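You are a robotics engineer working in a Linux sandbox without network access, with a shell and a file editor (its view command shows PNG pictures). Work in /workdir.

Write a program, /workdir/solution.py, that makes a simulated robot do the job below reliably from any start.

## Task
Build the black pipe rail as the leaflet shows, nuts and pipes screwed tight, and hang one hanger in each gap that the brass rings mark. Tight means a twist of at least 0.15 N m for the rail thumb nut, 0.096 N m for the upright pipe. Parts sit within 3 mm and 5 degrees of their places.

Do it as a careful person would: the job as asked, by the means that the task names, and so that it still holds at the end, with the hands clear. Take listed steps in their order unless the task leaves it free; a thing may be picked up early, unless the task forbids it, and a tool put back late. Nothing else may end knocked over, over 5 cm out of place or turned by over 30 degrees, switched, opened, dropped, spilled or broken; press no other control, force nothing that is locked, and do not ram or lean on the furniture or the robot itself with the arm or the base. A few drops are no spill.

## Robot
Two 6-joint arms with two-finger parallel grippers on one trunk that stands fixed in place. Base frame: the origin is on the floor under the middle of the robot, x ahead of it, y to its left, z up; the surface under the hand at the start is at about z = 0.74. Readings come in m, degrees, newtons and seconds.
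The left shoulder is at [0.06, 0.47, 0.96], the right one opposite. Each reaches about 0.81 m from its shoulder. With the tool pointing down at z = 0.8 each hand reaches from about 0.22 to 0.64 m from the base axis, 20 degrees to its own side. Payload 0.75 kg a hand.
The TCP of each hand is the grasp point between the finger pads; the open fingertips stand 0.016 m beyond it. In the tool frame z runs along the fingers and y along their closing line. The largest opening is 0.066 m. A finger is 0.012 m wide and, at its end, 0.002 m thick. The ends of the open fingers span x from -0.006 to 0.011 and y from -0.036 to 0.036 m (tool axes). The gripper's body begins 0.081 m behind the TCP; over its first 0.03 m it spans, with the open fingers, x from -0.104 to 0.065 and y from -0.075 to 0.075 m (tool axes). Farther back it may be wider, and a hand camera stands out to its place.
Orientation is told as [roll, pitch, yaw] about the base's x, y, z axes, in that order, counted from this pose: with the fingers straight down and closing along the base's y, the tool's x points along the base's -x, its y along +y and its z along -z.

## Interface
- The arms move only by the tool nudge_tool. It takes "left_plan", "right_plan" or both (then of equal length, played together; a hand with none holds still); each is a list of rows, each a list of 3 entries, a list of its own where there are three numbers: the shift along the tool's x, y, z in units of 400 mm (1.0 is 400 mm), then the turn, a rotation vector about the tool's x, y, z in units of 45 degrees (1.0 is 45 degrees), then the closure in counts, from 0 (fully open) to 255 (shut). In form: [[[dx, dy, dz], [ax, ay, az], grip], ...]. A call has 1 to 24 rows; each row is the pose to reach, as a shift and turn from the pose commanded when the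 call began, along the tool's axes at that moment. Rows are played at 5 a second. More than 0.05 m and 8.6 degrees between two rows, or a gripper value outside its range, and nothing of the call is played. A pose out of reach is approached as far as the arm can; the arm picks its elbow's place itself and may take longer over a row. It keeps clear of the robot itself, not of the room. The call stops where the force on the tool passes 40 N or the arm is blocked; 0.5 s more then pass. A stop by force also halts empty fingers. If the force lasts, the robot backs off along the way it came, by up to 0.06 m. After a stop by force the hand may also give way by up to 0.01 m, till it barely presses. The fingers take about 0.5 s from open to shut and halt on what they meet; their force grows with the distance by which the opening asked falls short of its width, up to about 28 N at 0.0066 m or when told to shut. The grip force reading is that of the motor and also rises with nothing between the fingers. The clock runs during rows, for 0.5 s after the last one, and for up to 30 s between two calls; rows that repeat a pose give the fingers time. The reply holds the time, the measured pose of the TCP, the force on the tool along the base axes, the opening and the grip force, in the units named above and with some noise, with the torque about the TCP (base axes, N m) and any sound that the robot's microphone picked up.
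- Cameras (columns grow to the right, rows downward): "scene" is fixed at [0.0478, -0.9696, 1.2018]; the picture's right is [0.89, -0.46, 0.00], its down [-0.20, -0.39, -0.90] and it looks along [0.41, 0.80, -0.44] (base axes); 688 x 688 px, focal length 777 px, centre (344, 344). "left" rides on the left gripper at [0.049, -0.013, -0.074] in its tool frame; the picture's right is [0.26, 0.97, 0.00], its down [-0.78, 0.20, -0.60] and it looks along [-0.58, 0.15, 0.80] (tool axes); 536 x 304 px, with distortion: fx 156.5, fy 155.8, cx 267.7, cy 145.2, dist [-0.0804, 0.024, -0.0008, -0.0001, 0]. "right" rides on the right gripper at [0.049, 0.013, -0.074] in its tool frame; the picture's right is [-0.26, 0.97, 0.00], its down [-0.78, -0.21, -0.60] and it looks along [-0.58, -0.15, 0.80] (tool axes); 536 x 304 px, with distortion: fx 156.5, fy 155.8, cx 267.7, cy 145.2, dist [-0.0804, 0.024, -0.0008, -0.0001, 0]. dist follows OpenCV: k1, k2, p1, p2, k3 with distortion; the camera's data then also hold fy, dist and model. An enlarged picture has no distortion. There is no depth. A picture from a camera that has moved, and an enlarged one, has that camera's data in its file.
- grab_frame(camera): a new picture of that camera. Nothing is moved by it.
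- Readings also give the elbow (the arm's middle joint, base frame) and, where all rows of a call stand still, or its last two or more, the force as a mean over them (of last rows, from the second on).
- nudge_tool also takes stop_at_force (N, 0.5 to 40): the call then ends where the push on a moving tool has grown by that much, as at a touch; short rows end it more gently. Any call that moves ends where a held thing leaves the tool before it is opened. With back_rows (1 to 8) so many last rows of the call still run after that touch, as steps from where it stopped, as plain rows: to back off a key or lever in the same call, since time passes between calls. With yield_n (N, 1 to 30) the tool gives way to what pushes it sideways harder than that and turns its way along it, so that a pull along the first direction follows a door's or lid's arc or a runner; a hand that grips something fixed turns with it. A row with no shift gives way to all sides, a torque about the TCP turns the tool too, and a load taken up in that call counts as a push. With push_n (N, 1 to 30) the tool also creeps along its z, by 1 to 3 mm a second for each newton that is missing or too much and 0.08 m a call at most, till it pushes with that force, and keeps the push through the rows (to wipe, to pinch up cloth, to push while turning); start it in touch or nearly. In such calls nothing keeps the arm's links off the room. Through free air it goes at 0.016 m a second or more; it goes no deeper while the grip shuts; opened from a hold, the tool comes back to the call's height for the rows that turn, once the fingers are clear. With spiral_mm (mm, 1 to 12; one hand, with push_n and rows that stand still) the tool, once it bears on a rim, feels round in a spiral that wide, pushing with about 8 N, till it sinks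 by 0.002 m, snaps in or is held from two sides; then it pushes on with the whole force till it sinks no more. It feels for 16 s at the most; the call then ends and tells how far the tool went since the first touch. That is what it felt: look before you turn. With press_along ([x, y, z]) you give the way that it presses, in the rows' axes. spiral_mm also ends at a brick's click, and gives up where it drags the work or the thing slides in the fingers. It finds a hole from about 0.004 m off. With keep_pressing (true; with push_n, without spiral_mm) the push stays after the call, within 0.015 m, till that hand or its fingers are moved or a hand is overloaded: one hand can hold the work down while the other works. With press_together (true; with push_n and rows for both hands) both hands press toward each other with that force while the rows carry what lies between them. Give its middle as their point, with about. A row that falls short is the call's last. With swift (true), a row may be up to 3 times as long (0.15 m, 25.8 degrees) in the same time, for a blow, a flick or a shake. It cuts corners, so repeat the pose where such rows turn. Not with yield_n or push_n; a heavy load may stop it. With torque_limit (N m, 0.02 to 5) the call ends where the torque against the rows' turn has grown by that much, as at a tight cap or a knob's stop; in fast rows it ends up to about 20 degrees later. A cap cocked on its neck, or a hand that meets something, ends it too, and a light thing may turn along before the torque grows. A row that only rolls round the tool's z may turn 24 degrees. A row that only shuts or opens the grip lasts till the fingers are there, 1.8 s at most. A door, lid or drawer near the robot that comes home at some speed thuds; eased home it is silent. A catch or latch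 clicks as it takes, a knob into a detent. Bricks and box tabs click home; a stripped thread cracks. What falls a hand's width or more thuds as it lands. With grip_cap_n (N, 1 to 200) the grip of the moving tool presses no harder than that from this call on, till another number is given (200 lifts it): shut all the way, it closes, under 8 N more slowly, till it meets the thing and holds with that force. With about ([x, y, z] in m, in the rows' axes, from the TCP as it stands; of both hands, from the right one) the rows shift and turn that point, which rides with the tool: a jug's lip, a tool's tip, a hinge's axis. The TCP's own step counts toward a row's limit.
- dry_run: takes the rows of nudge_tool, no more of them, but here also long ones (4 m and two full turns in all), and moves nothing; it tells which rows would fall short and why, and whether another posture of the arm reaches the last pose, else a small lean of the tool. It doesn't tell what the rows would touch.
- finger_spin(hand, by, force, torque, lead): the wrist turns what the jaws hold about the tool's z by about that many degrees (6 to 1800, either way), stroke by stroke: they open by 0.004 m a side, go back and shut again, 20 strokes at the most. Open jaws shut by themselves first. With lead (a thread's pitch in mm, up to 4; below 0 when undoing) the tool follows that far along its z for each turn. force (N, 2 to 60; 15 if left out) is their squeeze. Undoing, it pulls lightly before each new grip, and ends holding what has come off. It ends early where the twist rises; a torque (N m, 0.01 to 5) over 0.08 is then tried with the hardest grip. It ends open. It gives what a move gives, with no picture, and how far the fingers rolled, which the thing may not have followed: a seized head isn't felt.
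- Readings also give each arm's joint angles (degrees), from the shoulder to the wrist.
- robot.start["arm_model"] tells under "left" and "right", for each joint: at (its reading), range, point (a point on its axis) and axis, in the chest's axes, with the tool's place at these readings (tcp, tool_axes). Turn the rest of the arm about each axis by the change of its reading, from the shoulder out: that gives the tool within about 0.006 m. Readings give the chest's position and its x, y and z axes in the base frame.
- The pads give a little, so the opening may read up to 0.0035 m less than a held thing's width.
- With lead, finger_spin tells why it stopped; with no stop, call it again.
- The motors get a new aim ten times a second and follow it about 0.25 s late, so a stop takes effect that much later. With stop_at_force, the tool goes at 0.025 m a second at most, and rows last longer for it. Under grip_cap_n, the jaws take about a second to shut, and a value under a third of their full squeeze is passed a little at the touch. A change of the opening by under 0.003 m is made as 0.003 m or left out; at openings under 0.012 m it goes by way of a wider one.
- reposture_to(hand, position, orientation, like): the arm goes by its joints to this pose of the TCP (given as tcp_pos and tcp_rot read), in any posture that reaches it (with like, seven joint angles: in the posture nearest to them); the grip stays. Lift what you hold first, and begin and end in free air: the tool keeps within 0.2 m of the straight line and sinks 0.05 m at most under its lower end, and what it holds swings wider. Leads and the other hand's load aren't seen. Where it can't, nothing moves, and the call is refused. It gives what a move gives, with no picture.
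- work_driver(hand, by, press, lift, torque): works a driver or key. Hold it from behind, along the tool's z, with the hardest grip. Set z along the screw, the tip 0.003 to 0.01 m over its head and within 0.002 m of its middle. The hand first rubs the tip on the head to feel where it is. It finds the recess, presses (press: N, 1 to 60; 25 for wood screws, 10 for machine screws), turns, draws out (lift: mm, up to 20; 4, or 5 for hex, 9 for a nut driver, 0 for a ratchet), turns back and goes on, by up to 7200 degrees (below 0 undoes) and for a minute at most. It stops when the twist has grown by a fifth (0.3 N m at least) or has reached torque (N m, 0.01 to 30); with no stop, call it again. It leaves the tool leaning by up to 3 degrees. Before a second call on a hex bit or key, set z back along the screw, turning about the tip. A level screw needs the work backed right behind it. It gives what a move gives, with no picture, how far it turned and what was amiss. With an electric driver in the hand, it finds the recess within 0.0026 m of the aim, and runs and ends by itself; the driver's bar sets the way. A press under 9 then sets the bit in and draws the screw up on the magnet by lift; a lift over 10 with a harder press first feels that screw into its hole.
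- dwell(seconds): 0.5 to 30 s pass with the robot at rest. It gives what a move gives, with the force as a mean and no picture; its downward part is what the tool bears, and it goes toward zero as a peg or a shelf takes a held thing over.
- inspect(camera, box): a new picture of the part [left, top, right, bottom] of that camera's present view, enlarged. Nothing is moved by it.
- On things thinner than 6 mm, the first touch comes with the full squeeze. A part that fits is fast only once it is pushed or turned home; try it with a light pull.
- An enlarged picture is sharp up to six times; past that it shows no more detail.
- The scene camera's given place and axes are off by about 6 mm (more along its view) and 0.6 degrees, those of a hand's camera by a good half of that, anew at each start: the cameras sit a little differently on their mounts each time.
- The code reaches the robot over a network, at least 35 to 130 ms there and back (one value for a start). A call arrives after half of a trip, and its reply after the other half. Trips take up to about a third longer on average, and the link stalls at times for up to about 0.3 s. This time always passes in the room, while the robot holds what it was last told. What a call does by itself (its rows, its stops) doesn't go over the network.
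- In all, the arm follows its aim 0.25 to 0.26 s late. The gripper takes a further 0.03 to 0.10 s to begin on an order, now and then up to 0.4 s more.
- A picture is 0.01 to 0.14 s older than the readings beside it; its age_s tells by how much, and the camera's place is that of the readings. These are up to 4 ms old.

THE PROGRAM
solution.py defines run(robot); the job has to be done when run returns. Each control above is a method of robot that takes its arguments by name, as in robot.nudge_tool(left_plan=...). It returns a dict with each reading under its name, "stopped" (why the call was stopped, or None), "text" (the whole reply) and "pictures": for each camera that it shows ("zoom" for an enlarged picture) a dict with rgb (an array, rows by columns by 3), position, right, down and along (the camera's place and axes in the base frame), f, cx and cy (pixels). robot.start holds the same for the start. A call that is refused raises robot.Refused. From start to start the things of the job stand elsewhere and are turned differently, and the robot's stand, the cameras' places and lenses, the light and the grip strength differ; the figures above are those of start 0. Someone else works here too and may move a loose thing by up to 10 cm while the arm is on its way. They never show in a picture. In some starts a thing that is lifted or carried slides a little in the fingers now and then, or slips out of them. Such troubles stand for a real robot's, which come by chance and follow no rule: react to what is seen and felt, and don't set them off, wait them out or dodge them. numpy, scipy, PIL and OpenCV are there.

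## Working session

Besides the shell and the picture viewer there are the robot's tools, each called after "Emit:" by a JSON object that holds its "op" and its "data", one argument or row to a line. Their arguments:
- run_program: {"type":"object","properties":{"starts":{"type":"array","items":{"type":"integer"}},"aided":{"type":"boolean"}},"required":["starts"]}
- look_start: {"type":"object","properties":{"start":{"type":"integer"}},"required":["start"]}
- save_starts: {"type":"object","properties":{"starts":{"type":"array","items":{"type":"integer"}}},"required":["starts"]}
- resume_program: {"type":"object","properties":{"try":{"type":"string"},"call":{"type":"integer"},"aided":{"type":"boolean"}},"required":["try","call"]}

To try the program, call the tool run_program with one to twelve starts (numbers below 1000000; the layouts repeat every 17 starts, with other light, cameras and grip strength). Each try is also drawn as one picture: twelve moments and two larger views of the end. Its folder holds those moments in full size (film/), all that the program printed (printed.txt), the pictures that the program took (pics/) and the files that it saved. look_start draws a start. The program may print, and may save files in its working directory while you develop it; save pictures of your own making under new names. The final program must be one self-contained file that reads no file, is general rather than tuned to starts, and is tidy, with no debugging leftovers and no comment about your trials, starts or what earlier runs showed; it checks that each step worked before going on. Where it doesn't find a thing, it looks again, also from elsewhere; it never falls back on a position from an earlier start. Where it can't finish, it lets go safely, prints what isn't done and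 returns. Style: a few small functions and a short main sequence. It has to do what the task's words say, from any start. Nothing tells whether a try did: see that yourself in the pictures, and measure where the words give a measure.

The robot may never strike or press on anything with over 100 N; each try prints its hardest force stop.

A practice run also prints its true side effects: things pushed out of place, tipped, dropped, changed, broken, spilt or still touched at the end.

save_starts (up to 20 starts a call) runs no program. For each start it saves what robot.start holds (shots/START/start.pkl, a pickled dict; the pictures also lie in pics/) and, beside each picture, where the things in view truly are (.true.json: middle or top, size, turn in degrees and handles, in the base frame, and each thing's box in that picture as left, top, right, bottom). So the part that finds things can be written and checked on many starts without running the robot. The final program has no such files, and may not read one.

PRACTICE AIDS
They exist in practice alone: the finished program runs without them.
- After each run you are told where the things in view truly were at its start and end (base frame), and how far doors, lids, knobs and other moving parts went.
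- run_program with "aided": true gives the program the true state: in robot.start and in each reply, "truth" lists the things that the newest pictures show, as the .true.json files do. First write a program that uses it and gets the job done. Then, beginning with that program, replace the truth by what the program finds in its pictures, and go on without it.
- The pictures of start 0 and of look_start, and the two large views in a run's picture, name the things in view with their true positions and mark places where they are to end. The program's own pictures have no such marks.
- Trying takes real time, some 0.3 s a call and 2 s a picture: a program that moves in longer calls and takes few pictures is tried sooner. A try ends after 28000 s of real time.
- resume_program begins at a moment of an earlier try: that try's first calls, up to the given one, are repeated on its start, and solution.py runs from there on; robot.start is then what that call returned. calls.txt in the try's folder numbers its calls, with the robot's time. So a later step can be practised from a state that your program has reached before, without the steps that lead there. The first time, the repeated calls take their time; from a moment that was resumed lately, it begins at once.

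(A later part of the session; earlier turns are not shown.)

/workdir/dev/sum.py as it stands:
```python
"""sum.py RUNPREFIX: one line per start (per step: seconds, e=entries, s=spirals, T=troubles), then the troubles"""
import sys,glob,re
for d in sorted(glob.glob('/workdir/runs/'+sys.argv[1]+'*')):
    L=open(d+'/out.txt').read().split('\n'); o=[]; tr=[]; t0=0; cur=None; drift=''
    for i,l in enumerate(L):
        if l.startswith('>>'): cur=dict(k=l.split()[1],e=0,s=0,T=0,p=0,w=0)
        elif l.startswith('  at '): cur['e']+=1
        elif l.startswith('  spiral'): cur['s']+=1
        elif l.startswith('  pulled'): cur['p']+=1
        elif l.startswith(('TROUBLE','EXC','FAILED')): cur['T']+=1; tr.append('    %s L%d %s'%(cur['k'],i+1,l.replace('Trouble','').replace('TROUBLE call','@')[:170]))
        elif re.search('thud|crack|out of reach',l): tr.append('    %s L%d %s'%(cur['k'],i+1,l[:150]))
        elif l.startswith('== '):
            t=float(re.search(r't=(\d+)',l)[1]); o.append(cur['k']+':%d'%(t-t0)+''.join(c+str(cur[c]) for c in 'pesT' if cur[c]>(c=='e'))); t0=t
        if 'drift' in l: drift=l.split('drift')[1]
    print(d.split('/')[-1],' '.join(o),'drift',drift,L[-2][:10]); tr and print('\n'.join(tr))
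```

Emit:
{"op": "run_program", "data": {
  "starts": [147,148,149,150,151,152,153,154]
}}

```text
start 147: the program ran to its end; ended at 1204 s after 865 calls; force stops 0; side effects: none; picture: runs/042_start147/film.png
truly, at the start (base frame, m): oak base middle [0.391, -0.106, 0.761], turned -84.0 degrees; pipe flange middle [0.327, -0.355, 0.752], turned -92.0 degrees; brass collar middle [0.267, -0.281, 0.75], turned 89.0 degrees; pipe flange middle [0.323, -0.447, 0.752], turned -92.0 degrees; brass collar middle [0.42, -0.423, 0.754], turned -82.0 degrees; oak brace middle [0.368, -0.521, 0.763], turned -2.0 degrees; top rail middle [0.365, 0.314, 0.765], turned 3.0 degrees; small hanger middle [0.246, 0.19, 0.796], turned 3.0 degrees; small hanger middle [0.279, 0.192, 0.796], turned 3.0 degrees; small hanger middle [0.313, 0.194, 0.796], turned 3.0 degrees; small hanger middle [0.347, 0.195, 0.796], turned 3.0 degrees; small hanger middle [0.381, 0.197, 0.796], turned 3.0 degrees; small hanger middle [0.415, 0.199, 0.796], turned 3.0 degrees; rail thumb nut middle [0.251, -0.333, 0.754], turned -92.0 degrees; rail thumb nut middle [0.249, -0.376, 0.754], turned -92.0 degrees; upright pipe middle [0.49, -0.362, 0.819], turned -92.0 degrees
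truly, at the end (base frame, m): oak base middle [0.384, -0.199, 0.761], turned 0.0 degrees; pipe flange middle [0.508, -0.199, 0.77], turned -179.0 degrees; brass collar middle [0.379, -0.22, 0.772], turned 73.0 degrees; pipe flange middle [0.258, -0.199, 0.77], turned 180.0 degrees; brass collar middle [0.42, -0.423, 0.754], turned -82.0 degrees; oak brace middle [0.368, -0.521, 0.763], turned -2.0 degrees; top rail middle [0.365, 0.314, 0.765], turned 3.0 degrees; small hanger middle [0.246, 0.19, 0.796], turned 3.0 degrees; small hanger middle [0.279, 0.192, 0.796], turned 3.0 degrees; small hanger middle [0.313, 0.194, 0.796], turned 3.0 degrees; small hanger middle [0.347, 0.195, 0.796], turned 3.0 degrees; small hanger middle [0.381, 0.197, 0.796], turned 3.0 degrees; small hanger middle [0.415, 0.199, 0.796], turned 3.0 degrees; rail thumb nut middle [0.509, -0.226, 0.777], turned -97.0 degrees; rail thumb nut middle [0.258, -0.171, 0.777], turned -170.0 degrees; upright pipe middle [0.49, -0.362, 0.819], turned -92.0 degrees
FAILED 7 a thumb nut

start 148: the program ran to its end; ended at 1263 s after 930 calls; force stops 0; side effects: rail base on the floor; rail nut0 on the floor; rail flange1 on the floor; rail nut2 on the floor; picture: runs/042_start148/film.png
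truly, at the start (base frame, m): oak base middle [0.419, -0.165, 0.761], turned -175.0 degrees; pipe flange middle [0.372, -0.4, 0.752], turned -90.0 degrees; brass collar middle [0.495, -0.496, 0.754], turned 138.0 degrees; pipe flange middle [0.372, -0.492, 0.752], turned -90.0 degrees; brass collar middle [0.468, -0.449, 0.754], turned -67.0 degrees; oak brace middle [0.42, -0.564, 0.763], turned 0.0 degrees; top rail middle [0.42, 0.263, 0.765], turned 0.0 degrees; small hanger middle [0.295, 0.145, 0.796], turned 0.0 degrees; small hanger middle [0.329, 0.145, 0.796], turned 0.0 degrees; small hanger middle [0.363, 0.145, 0.796], turned 0.0 degrees; small hanger middle [0.397, 0.145, 0.796], turned 0.0 degrees; small hanger middle [0.431, 0.145, 0.796], turned 0.0 degrees; small hanger middle [0.465, 0.145, 0.796], turned 0.0 degrees; rail thumb nut middle [0.295, -0.381, 0.754], turned -90.0 degrees; rail thumb nut middle [0.276, -0.293, 0.75], turned 172.0 degrees; upright pipe middle [0.535, -0.4, 0.819], turned -90.0 degrees
truly, at the end (base frame, m): oak base middle [0.026, -0.271, 0.048], turned -13.0 degrees; pipe flange middle [-0.095, -0.241, 0.056], turned -13.0 degrees; brass collar middle [0.495, -0.496, 0.754], turned 138.0 degrees; pipe flange middle [0.147, -0.294, 0.022], turned 168.0 degrees; brass collar middle [0.468, -0.449, 0.754], turned -67.0 degrees; oak brace middle [0.42, -0.564, 0.763], turned 0.0 degrees; top rail middle [0.42, 0.263, 0.765], turned 0.0 degrees; small hanger middle [0.295, 0.145, 0.796], turned 0.0 degrees; small hanger middle [0.329, 0.145, 0.796], turned 0.0 degrees; small hanger middle [0.363, 0.145, 0.796], turned 0.0 degrees; small hanger middle [0.397, 0.145, 0.796], turned 0.0 degrees; small hanger middle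 [0.431, 0.145, 0.796], turned 0.0 degrees; small hanger middle [0.465, 0.145, 0.796], turned 0.0 degrees; rail thumb nut middle [-0.102, -0.264, 0.041], turned -169.0 degrees; rail thumb nut middle [-0.088, -0.213, 0.059], turned -178.0 degrees; upright pipe middle [0.535, -0.4, 0.819], turned -90.0 degrees
FAILED 7 a thumb nut

start 149: the program ran to its end; ended at 2485 s after 1881 calls; force stops 0; side effects: none; picture: runs/042_start149/film.png
truly, at the start (base frame, m): oak base middle [0.406, -0.104, 0.761], turned -83.0 degrees; pipe flange middle [0.339, -0.354, 0.752], turned -90.0 degrees; brass collar middle [0.448, -0.352, 0.754], turned 39.0 degrees; pipe flange middle [0.338, -0.446, 0.752], turned -90.0 degrees; brass collar middle [0.413, -0.424, 0.754], turned 111.0 degrees; oak brace middle [0.386, -0.518, 0.763], turned 0.0 degrees; top rail middle [0.38, 0.319, 0.765], turned -2.0 degrees; small hanger middle [0.251, 0.206, 0.796], turned -2.0 degrees; small hanger middle [0.284, 0.204, 0.796], turned -2.0 degrees; small hanger middle [0.318, 0.203, 0.796], turned -2.0 degrees; small hanger middle [0.352, 0.202, 0.796], turned -2.0 degrees; small hanger middle [0.386, 0.201, 0.796], turned -2.0 degrees; small hanger middle [0.42, 0.2, 0.796], turned -2.0 degrees; rail thumb nut middle [0.262, -0.334, 0.754], turned -90.0 degrees; rail thumb nut middle [0.256, -0.288, 0.75], turned -163.0 degrees; upright pipe middle [0.502, -0.355, 0.819], turned -90.0 degrees
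truly, at the end (base frame, m): oak base middle [0.402, -0.134, 0.761], turned 10.0 degrees; pipe flange middle [0.525, -0.112, 0.77], turned -170.0 degrees; brass collar middle [0.525, -0.112, 0.789], turned 34.0 degrees; pipe flange middle [0.278, -0.155, 0.77], turned -170.0 degrees; brass collar middle [0.278, -0.155, 0.789], turned -149.0 degrees; oak brace middle [0.401, -0.133, 0.804], turned 10.0 degrees; top rail middle [0.402, -0.135, 0.924], turned 10.0 degrees; small hanger middle [0.483, -0.121, 0.894], turned 10.0 degrees; small hanger middle [0.449, -0.127, 0.894], turned 10.0 degrees; small hanger middle [0.417, -0.132, 0.894], turned 10.0 degrees; small hanger middle [0.385, -0.138, 0.894], turned 10.0 degrees; small hanger middle [0.353, -0.144, 0.894], turned 10.0 degrees; small hanger middle [0.324, -0.149, 0.894], turned 10.0 degrees; rail thumb nut middle [0.53, -0.14, 0.777], turned -92.0 degrees; rail thumb nut middle [0.52, -0.085, 0.777], turned -150.0 degrees; upright pipe middle [0.525, -0.112, 0.842], turned -64.0 degrees
DONE

start 150: the program ran to its end; ended at 744 s after 534 calls; force stops 0; side effects: none; picture: runs/042_start150/film.png
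truly, at the start (base frame, m): oak base middle [0.478, -0.091, 0.761], turned -84.0 degrees; pipe flange middle [0.381, -0.345, 0.752], turned -88.0 degrees; brass collar middle [0.489, -0.351, 0.754], turned -5.0 degrees; pipe flange middle [0.384, -0.437, 0.752], turned -88.0 degrees; brass collar middle [0.457, -0.42, 0.754], turned 114.0 degrees; oak brace middle [0.435, -0.507, 0.763], turned 2.0 degrees; top rail middle [0.435, 0.319, 0.765], turned 0.0 degrees; small hanger middle [0.311, 0.2, 0.796], turned 0.0 degrees; small hanger middle [0.345, 0.2, 0.796], turned 0.0 degrees; small hanger middle [0.379, 0.2, 0.796], turned 0.0 degrees; small hanger middle [0.413, 0.201, 0.796], turned 0.0 degrees; small hanger middle [0.447, 0.201, 0.796], turned 0.0 degrees; small hanger middle [0.481, 0.201, 0.796], turned 0.0 degrees; rail thumb nut middle [0.304, -0.328, 0.754], turned -88.0 degrees; rail thumb nut middle [0.271, -0.218, 0.75], turned -76.0 degrees; upright pipe middle [0.544, -0.339, 0.819], turned -88.0 degrees
truly, at the end (base frame, m): oak base middle [0.476, -0.087, 0.761], turned -84.0 degrees; pipe flange middle [0.49, -0.211, 0.77], turned -84.0 degrees; brass collar middle [0.489, -0.351, 0.754], turned -5.0 degrees; pipe flange middle [0.379, -0.437, 0.752], turned -88.0 degrees; brass collar middle [0.457, -0.42, 0.754], turned 114.0 degrees; oak brace middle [0.435, -0.507, 0.763], turned 2.0 degrees; top rail middle [0.435, 0.319, 0.765], turned 0.0 degrees; small hanger middle [0.311, 0.2, 0.796], turned 0.0 degrees; small hanger middle [0.345, 0.2, 0.796], turned 0.0 degrees; small hanger middle [0.379, 0.2, 0.796], turned 0.0 degrees; small hanger middle [0.413, 0.201, 0.796], turned 0.0 degrees; small hanger middle [0.447, 0.201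, 0.796], turned 0.0 degrees; small hanger middle [0.481, 0.201, 0.796], turned 0.0 degrees; rail thumb nut middle [0.304, -0.328, 0.754], turned -88.0 degrees; rail thumb nut middle [0.271, -0.218, 0.75], turned -76.0 degrees; upright pipe middle [0.544, -0.339, 0.819], turned -88.0 degrees
FAILED 3 a flange

start 151: the program ran to its end; ended at 2403 s after 1849 calls; force stops 0; side effects: none; picture: runs/042_start151/film.png
truly, at the start (base frame, m): oak base middle [0.43, -0.1, 0.761], turned -90.0 degrees; pipe flange middle [0.369, -0.352, 0.752], turned -86.0 degrees; brass collar middle [0.457, -0.345, 0.754], turned -86.0 degrees; pipe flange middle [0.376, -0.444, 0.752], turned -86.0 degrees; brass collar middle [0.494, -0.43, 0.754], turned 99.0 degrees; oak brace middle [0.429, -0.512, 0.763], turned 4.0 degrees; top rail middle [0.463, 0.37, 0.763], turned 25.0 degrees; small hanger middle [0.309, 0.188, 0.796], turned 1.0 degrees; small hanger middle [0.343, 0.188, 0.796], turned 1.0 degrees; small hanger middle [0.377, 0.189, 0.796], turned 1.0 degrees; small hanger middle [0.411, 0.189, 0.796], turned 1.0 degrees; small hanger middle [0.445, 0.19, 0.796], turned 1.0 degrees; small hanger middle [0.479, 0.191, 0.796], turned 1.0 degrees; rail thumb nut middle [0.272, -0.422, 0.754], turned -87.0 degrees; rail thumb nut middle [0.294, -0.382, 0.754], turned -86.0 degrees; upright pipe middle [0.531, -0.34, 0.819], turned -86.0 degrees
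truly, at the end (base frame, m): oak base middle [0.417, -0.126, 0.761], turned 12.0 degrees; pipe flange middle [0.539, -0.099, 0.77], turned -167.0 degrees; brass collar middle [0.539, -0.099, 0.789], turned -92.0 degrees; pipe flange middle [0.294, -0.153, 0.77], turned -168.0 degrees; brass collar middle [0.294, -0.154, 0.789], turned -155.0 degrees; oak brace middle [0.417, -0.125, 0.804], turned 12.0 degrees; top rail middle [0.416, -0.126, 0.924], turned 12.0 degrees; small hanger middle [0.494, -0.11, 0.894], turned 12.0 degrees; small hanger middle [0.465, -0.116, 0.894], turned 12.0 degrees; small hanger middle [0.432, -0.123, 0.894], turned 12.0 degrees; small hanger middle [0.401, -0.13, 0.894], turned 12.0 degrees; small hanger middle [0.371, -0.137, 0.894], turned 12.0 degrees; small hanger middle [0.339, -0.144, 0.894], turned 12.0 degrees; rail thumb nut middle [0.289, -0.125, 0.777], turned -66.0 degrees; rail thumb nut middle [0.545, -0.127, 0.777], turned -37.0 degrees; upright pipe middle [0.539, -0.099, 0.842], turned -59.0 degrees
DONE

start 152: the program ran to its end; ended at 616 s after 487 calls; force stops 0; side effects: none; picture: runs/042_start152/film.png
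truly, at the start (base frame, m): oak base middle [0.388, -0.199, 0.761], turned 7.0 degrees; pipe flange middle [0.318, -0.445, 0.752], turned -94.0 degrees; brass collar middle [0.274, -0.326, 0.75], turned 136.0 degrees; pipe flange middle [0.312, -0.537, 0.752], turned -94.0 degrees; brass collar middle [0.392, -0.446, 0.754], turned -83.0 degrees; oak brace middle [0.355, -0.612, 0.763], turned -4.0 degrees; top rail middle [0.38, 0.206, 0.765], turned -2.0 degrees; small hanger middle [0.251, 0.092, 0.796], turned -2.0 degrees; small hanger middle [0.285, 0.091, 0.796], turned -2.0 degrees; small hanger middle [0.319, 0.09, 0.796], turned -2.0 degrees; small hanger middle [0.353, 0.089, 0.796], turned -2.0 degrees; small hanger middle [0.387, 0.088, 0.796], turned -2.0 degrees; small hanger middle [0.421, 0.087, 0.796], turned -2.0 degrees; rail thumb nut middle [0.243, -0.421, 0.754], turned -94.0 degrees; rail thumb nut middle [0.226, -0.324, 0.75], turned 83.0 degrees; upright pipe middle [0.481, -0.457, 0.819], turned -94.0 degrees
truly, at the end (base frame, m): oak base middle [0.388, -0.202, 0.761], turned 6.0 degrees; pipe flange middle [0.512, -0.189, 0.77], turned -174.0 degrees; brass collar middle [0.274, -0.326, 0.75], turned 136.0 degrees; pipe flange middle [0.263, -0.215, 0.77], turned 7.0 degrees; brass collar middle [0.392, -0.446, 0.754], turned -83.0 degrees; oak brace middle [0.355, -0.612, 0.763], turned -4.0 degrees; top rail middle [0.38, 0.206, 0.765], turned -2.0 degrees; small hanger middle [0.251, 0.092, 0.796], turned -2.0 degrees; small hanger middle [0.285, 0.091, 0.796], turned -2.0 degrees; small hanger middle [0.319, 0.09, 0.796], turned -2.0 degrees; small hanger middle [0.353, 0.089, 0.796], turned -2.0 degrees; small hanger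 middle [0.387, 0.088, 0.796], turned -2.0 degrees; small hanger middle [0.421, 0.087, 0.796], turned -2.0 degrees; rail thumb nut middle [0.243, -0.421, 0.754], turned -94.0 degrees; rail thumb nut middle [0.509, -0.161, 0.777], turned -10.0 degrees; upright pipe middle [0.481, -0.457, 0.819], turned -94.0 degrees
FAILED 5 a thumb nut

start 153: the program ran to its end; ended at 2467 s after 1978 calls; force stops 0; side effects: none; picture: runs/042_start153/film.png
truly, at the start (base frame, m): oak base middle [0.408, -0.157, 0.761], turned -91.0 degrees; pipe flange middle [0.372, -0.4, 0.752], turned -90.0 degrees; brass collar middle [0.436, -0.395, 0.754], turned 93.0 degrees; pipe flange middle [0.372, -0.492, 0.752], turned -90.0 degrees; brass collar middle [0.47, -0.459, 0.754], turned -47.0 degrees; oak brace middle [0.42, -0.564, 0.763], turned 0.0 degrees; top rail middle [0.38, 0.282, 0.763], turned 164.0 degrees; small hanger middle [0.298, 0.15, 0.796], turned -4.0 degrees; small hanger middle [0.332, 0.148, 0.796], turned -4.0 degrees; small hanger middle [0.366, 0.146, 0.796], turned -4.0 degrees; small hanger middle [0.4, 0.143, 0.796], turned -4.0 degrees; small hanger middle [0.434, 0.141, 0.796], turned -4.0 degrees; small hanger middle [0.468, 0.138, 0.796], turned -4.0 degrees; rail thumb nut middle [0.295, -0.381, 0.754], turned -90.0 degrees; rail thumb nut middle [0.275, -0.273, 0.75], turned 144.0 degrees; upright pipe middle [0.535, -0.4, 0.819], turned -90.0 degrees
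truly, at the end (base frame, m): oak base middle [0.408, -0.112, 0.761], turned -167.0 degrees; pipe flange middle [0.531, -0.085, 0.77], turned -167.0 degrees; brass collar middle [0.531, -0.085, 0.789], turned 90.0 degrees; pipe flange middle [0.287, -0.141, 0.77], turned 13.0 degrees; brass collar middle [0.287, -0.142, 0.789], turned 55.0 degrees; oak brace middle [0.409, -0.111, 0.804], turned 13.0 degrees; top rail middle [0.408, -0.114, 0.924], turned -167.0 degrees; small hanger middle [0.486, -0.096, 0.894], turned 13.0 degrees; small hanger middle [0.454, -0.104, 0.894], turned 13.0 degrees; small hanger middle [0.423, -0.111, 0.894], turned 13.0 degrees; small hanger middle [0.393, -0.118, 0.894], turned 13.0 degrees; small hanger middle [0.361, -0.125, 0.894], turned 13.0 degrees; small hanger middle [0.333, -0.132, 0.894], turned 13.0 degrees; rail thumb nut middle [0.28, -0.113, 0.777], turned -40.0 degrees; rail thumb nut middle [0.524, -0.057, 0.777], turned 94.0 degrees; upright pipe middle [0.531, -0.085, 0.842], turned -62.0 degrees
DONE

start 154: the program ran to its end; ended at 1865 s after 1321 calls; force stops 0; side effects: rail pipe0 is still touched; picture: runs/042_start154/film.png
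truly, at the start (base frame, m): oak base middle [0.478, -0.13, 0.761], turned 8.0 degrees; pipe flange middle [0.422, -0.4, 0.752], turned -90.0 degrees; brass collar middle [0.556, -0.27, 0.75], turned -99.0 degrees; pipe flange middle [0.422, -0.492, 0.752], turned -90.0 degrees; brass collar middle [0.506, -0.505, 0.754], turned 147.0 degrees; oak brace middle [0.47, -0.564, 0.763], turned 0.0 degrees; top rail middle [0.472, 0.26, 0.765], turned 2.0 degrees; small hanger middle [0.351, 0.139, 0.796], turned 2.0 degrees; small hanger middle [0.385, 0.14, 0.796], turned 2.0 degrees; small hanger middle [0.419, 0.141, 0.796], turned 2.0 degrees; small hanger middle [0.453, 0.142, 0.796], turned 2.0 degrees; small hanger middle [0.487, 0.143, 0.796], turned 2.0 degrees; small hanger middle [0.521, 0.144, 0.796], turned 2.0 degrees; rail thumb nut middle [0.345, -0.381, 0.754], turned -90.0 degrees; rail thumb nut middle [0.325, -0.461, 0.754], turned 134.0 degrees; upright pipe middle [0.585, -0.4, 0.819], turned -90.0 degrees
truly, at the end (base frame, m): oak base middle [0.395, -0.196, 0.76], turned -1.0 degrees; pipe flange middle [0.519, -0.197, 0.77], turned 179.0 degrees; brass collar middle [0.39, -0.175, 0.77], turned -83.0 degrees; pipe flange middle [0.269, -0.194, 0.768], turned -2.0 degrees; brass collar middle [0.506, -0.505, 0.754], turned 147.0 degrees; oak brace middle [0.47, -0.564, 0.763], turned 0.0 degrees; top rail middle [0.472, 0.26, 0.765], turned 2.0 degrees; small hanger middle [0.351, 0.139, 0.796], turned 2.0 degrees; small hanger middle [0.385, 0.14, 0.796], turned 2.0 degrees; small hanger middle [0.419, 0.141, 0.796], turned 2.0 degrees; small hanger middle [0.453, 0.142, 0.796], turned 2.0 degrees; small hanger middle [0.487, 0.143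, 0.796], turned 2.0 degrees; small hanger middle [0.521, 0.144, 0.796], turned 2.0 degrees; rail thumb nut middle [0.519, -0.226, 0.777], turned -38.0 degrees; rail thumb nut middle [0.27, -0.165, 0.775], turned 39.0 degrees; upright pipe middle [0.52, -0.2, 0.854], turned -51.0 degrees
FAILED 8 a pipe
```

```bash
cd /workdir; python dev/sum.py 042 | head -200; wc -l dev/*.py
```

```text
042_start147 0:112 1:186p5 2:50 3:79e2T1 4:229 5:235 6:269 drift  [-1.1 -2.2 -0. ] FAILED 7 a
    3 L43 @ 309 Refused('row 1 steps farther than a row can; nothing moved') _answer < call < g < play < step < lower < sink < put < fit_part
    7 L117 @ 854 ('the fingers do not get round the nut') take < put < fit_part
    7 L118 @ 858 Refused('row 1 steps farther than a row can; nothing moved') _answer < call < g < play < grip < withdraw < recover
    7 L119 @ 862 Refused('row 1 steps farther than a row can; nothing moved') _answer < call < g < play < grip < withdraw < recover
    7 L120 FAILED 7 a thumb nut
042_start148 0:114 1:31p1 2:43 3:43 4:222 5:217 6:365T1 drift  [-7.8 -0.3  0.2] FAILED 7 a
    6 L92 @ 662 ('the nut is not where it was left') regrip < screw < fit_part
    7 L105 @ 783 ('stopped in row 9 (right hand): the arm was blocked') play < follow < move < travel < carry < enter < put < fit_part
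    7 L106   ! 784 heard: thud, thud, thud
    7 L112 @ 909 ('the base is not where it was') refit_base < part_at < fit_part
    7 L113 @ 930 ('the base is not to be seen') find_base < recover
    7 L114 FAILED 7 a thumb nut
042_start149 0:112 1:133p4 2:54 3:47 4:248 5:242 6:230 7:266 8:198 9:162 10:81 11:64 12:91 13:30p1 14:57 15:79 16:114T1 17:50 18:50 19:48 20:52 21:55 22:4 drift  [-0.9  2.5 -1.3] DONE
    16 L211 @ 1543 ('the hanger is no longer where it was') fetch_hanger < hang
042_start150 0:116 1:442p16 2:46 drift  [-1.   0.1 -0.6] FAILED 3 a
    3 L70 @ 440 ('the right hand does not reach [0.47 0.04 0.81]') reaching < arrive < enter < put < fit_part
    3 L71 @ 453 ('the right hand does not reach [0.47 0.04 0.81]') reaching < arrive < enter < put < fit_part
    3 L74 @ 534 ('the right hand does not reach [0.47 0.04 0.83]') reaching < path_to < move < travel < fit_part
    3 L75 FAILED 3 a flange
042_start151 0:118 1:168p5 2:56 3:82e2T1 4:233 5:250 6:242 7:232 8:156 9:149 10:69 11:64 12:80 13:30p1 14:57 15:70 16:62 17:53 18:54 19:51 20:51 21:54 22:4 drift  [-2.6 -1.8 -1.1] DONE
    3 L41 @ 296 Refused('row 1 steps farther than a row can; nothing moved') _answer < call < g < play < step < lower < sink < put < fit_part
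042_start152 0:112 1:0 2:164T1 3:50 4:249 drift  [-1.  -2.9 -1. ] FAILED 5 a
    2 L12 @ 115 ('stopped in row 1 (right hand): the held thing left the tool') play < follow < move < travel < carry < enter < put < fit_part
    5 L60 @ 477 ('the fingers do not get round the nut') take < put < fit_part
    5 L61 @ 481 Refused('row 1 steps farther than a row can; nothing moved') _answer < call < g < play < grip < withdraw < recover
    5 L62 @ 485 Refused('row 1 steps farther than a row can; nothing moved') _answer < call < g < play < grip < withdraw < recover
    5 L63 FAILED 5 a thumb nut
042_start153 0:105 1:163p5 2:84e2T1 3:66e2T1 4:230 5:336T1 6:248 7:236 8:147 9:139 10:72 11:64 12:69 13:79p3 14:53 15:61 16:60 17:47 18:47 19:45 20:43 21:52 22:3 drift  [-2.8 -1.  -0.3] DONE
    2 L28 @ 231 Refused('row 1 steps farther than a row can; nothing moved') _answer < call < g < play < step < lower < sink < put < fit_part
    3 L46 @ 300 Refused('row 1 steps farther than a row can; nothing moved') _answer < call < g < play < step < lower < sink < put < fit_part
    5 L80 @ 504 ('stopped in row 5 (right hand): the held thing left the tool') play < follow < move < seize < take < put < fit_part
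042_start154 0:118 1:355p9 2:47 3:60 4:264 5:262s1 6:251 7:279s1 drift  [ 0.7 -1.7 -1.7] FAILED 8 a
    8 L149 @ 1136 ('stopped in row 5 (right hand): the held thing left the tool') play < follow < move < seize < take < put < fit_part
    8 L170 @ 1315 Refused('row 1 steps farther than a row can; nothing moved') _answer < call < g < play < follow < move < travel < carry < enter < put < fit_part
    8 L171 @ 1319 Refused('row 1 steps farther than a row can; nothing moved') _answer < call < g < play < follow < move < travel < put_back < recover
    8 L172 FAILED 8 a pipe
   245 dev/arm.py
    21 dev/cal0.py
    43 dev/cal1.py
    11 dev/cal2.py
    23 dev/cal3.py
    31 dev/cal4.py
    16 dev/d1.py
    33 dev/d2.py
    17 dev/data.py
    39 dev/dbg.py
    93 dev/drag.py
    52 dev/exp.py
    13 dev/find.py
    10 dev/fs.py
   268 dev/geo.py
    21 dev/go.py
    12 dev/j1.py
     7 dev/j2.py
    12 dev/j3.py
    32 dev/kin.py
    29 dev/lay.py
   243 dev/left.py
    85 dev/main.py
    61 dev/parts.py
    11 dev/pic.py
     9 dev/plot.py
     5 dev/r1.py
    34 dev/rec.py
   286 dev/see.py
   212 dev/see_old.py
     7 dev/showlog.py
    15 dev/sum.py
    16 dev/t1.py
    22 dev/t10.py
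    30 dev/t11.py
    10 dev/t12.py
    13 dev/t13.py
     7 dev/t14.py
    16 dev/t15.py
    33 dev/t16.py
     6 dev/t17.py
    10 dev/t18.py
     6 dev/t19.py
    13 dev/t2.py
    28 dev/t20.py
    13 dev/t21.py
    16 dev/t22.py
    16 dev/t23.py
     7 dev/t24.py
    16 dev/t25.py
    17 dev/t26.py
    23 dev/t27.py
     7 dev/t28.py
     9 dev/t29.py
    13 dev/t3.py
     6 dev/t30.py
    12 dev/t31.py
     8 dev/t32.py
    14 dev/t33.py
    21 dev/t34.py
    19 dev/t35.py
    22 dev/t36.py
    30 dev/t37.py
    13 dev/t38.py
    16 dev/t39.py
    21 dev/t4.py
    27 dev/t40.py
    15 dev/t5.py
    23 dev/t6.py
    12 dev/t7.py
    13 dev/t8.py
     9 dev/t9.py
   367 dev/task.py
    12 dev/v1.py
    13 dev/v2.py
    12 dev/v3.py
    21 dev/v4.py
     7 dev/v5.py
    14 dev/v6.py
    32 dev/v7.py
    18 dev/v8.py
     5 dev/v9.py
    12 dev/views.py
    57 dev/vis0.py
  3194 total
```

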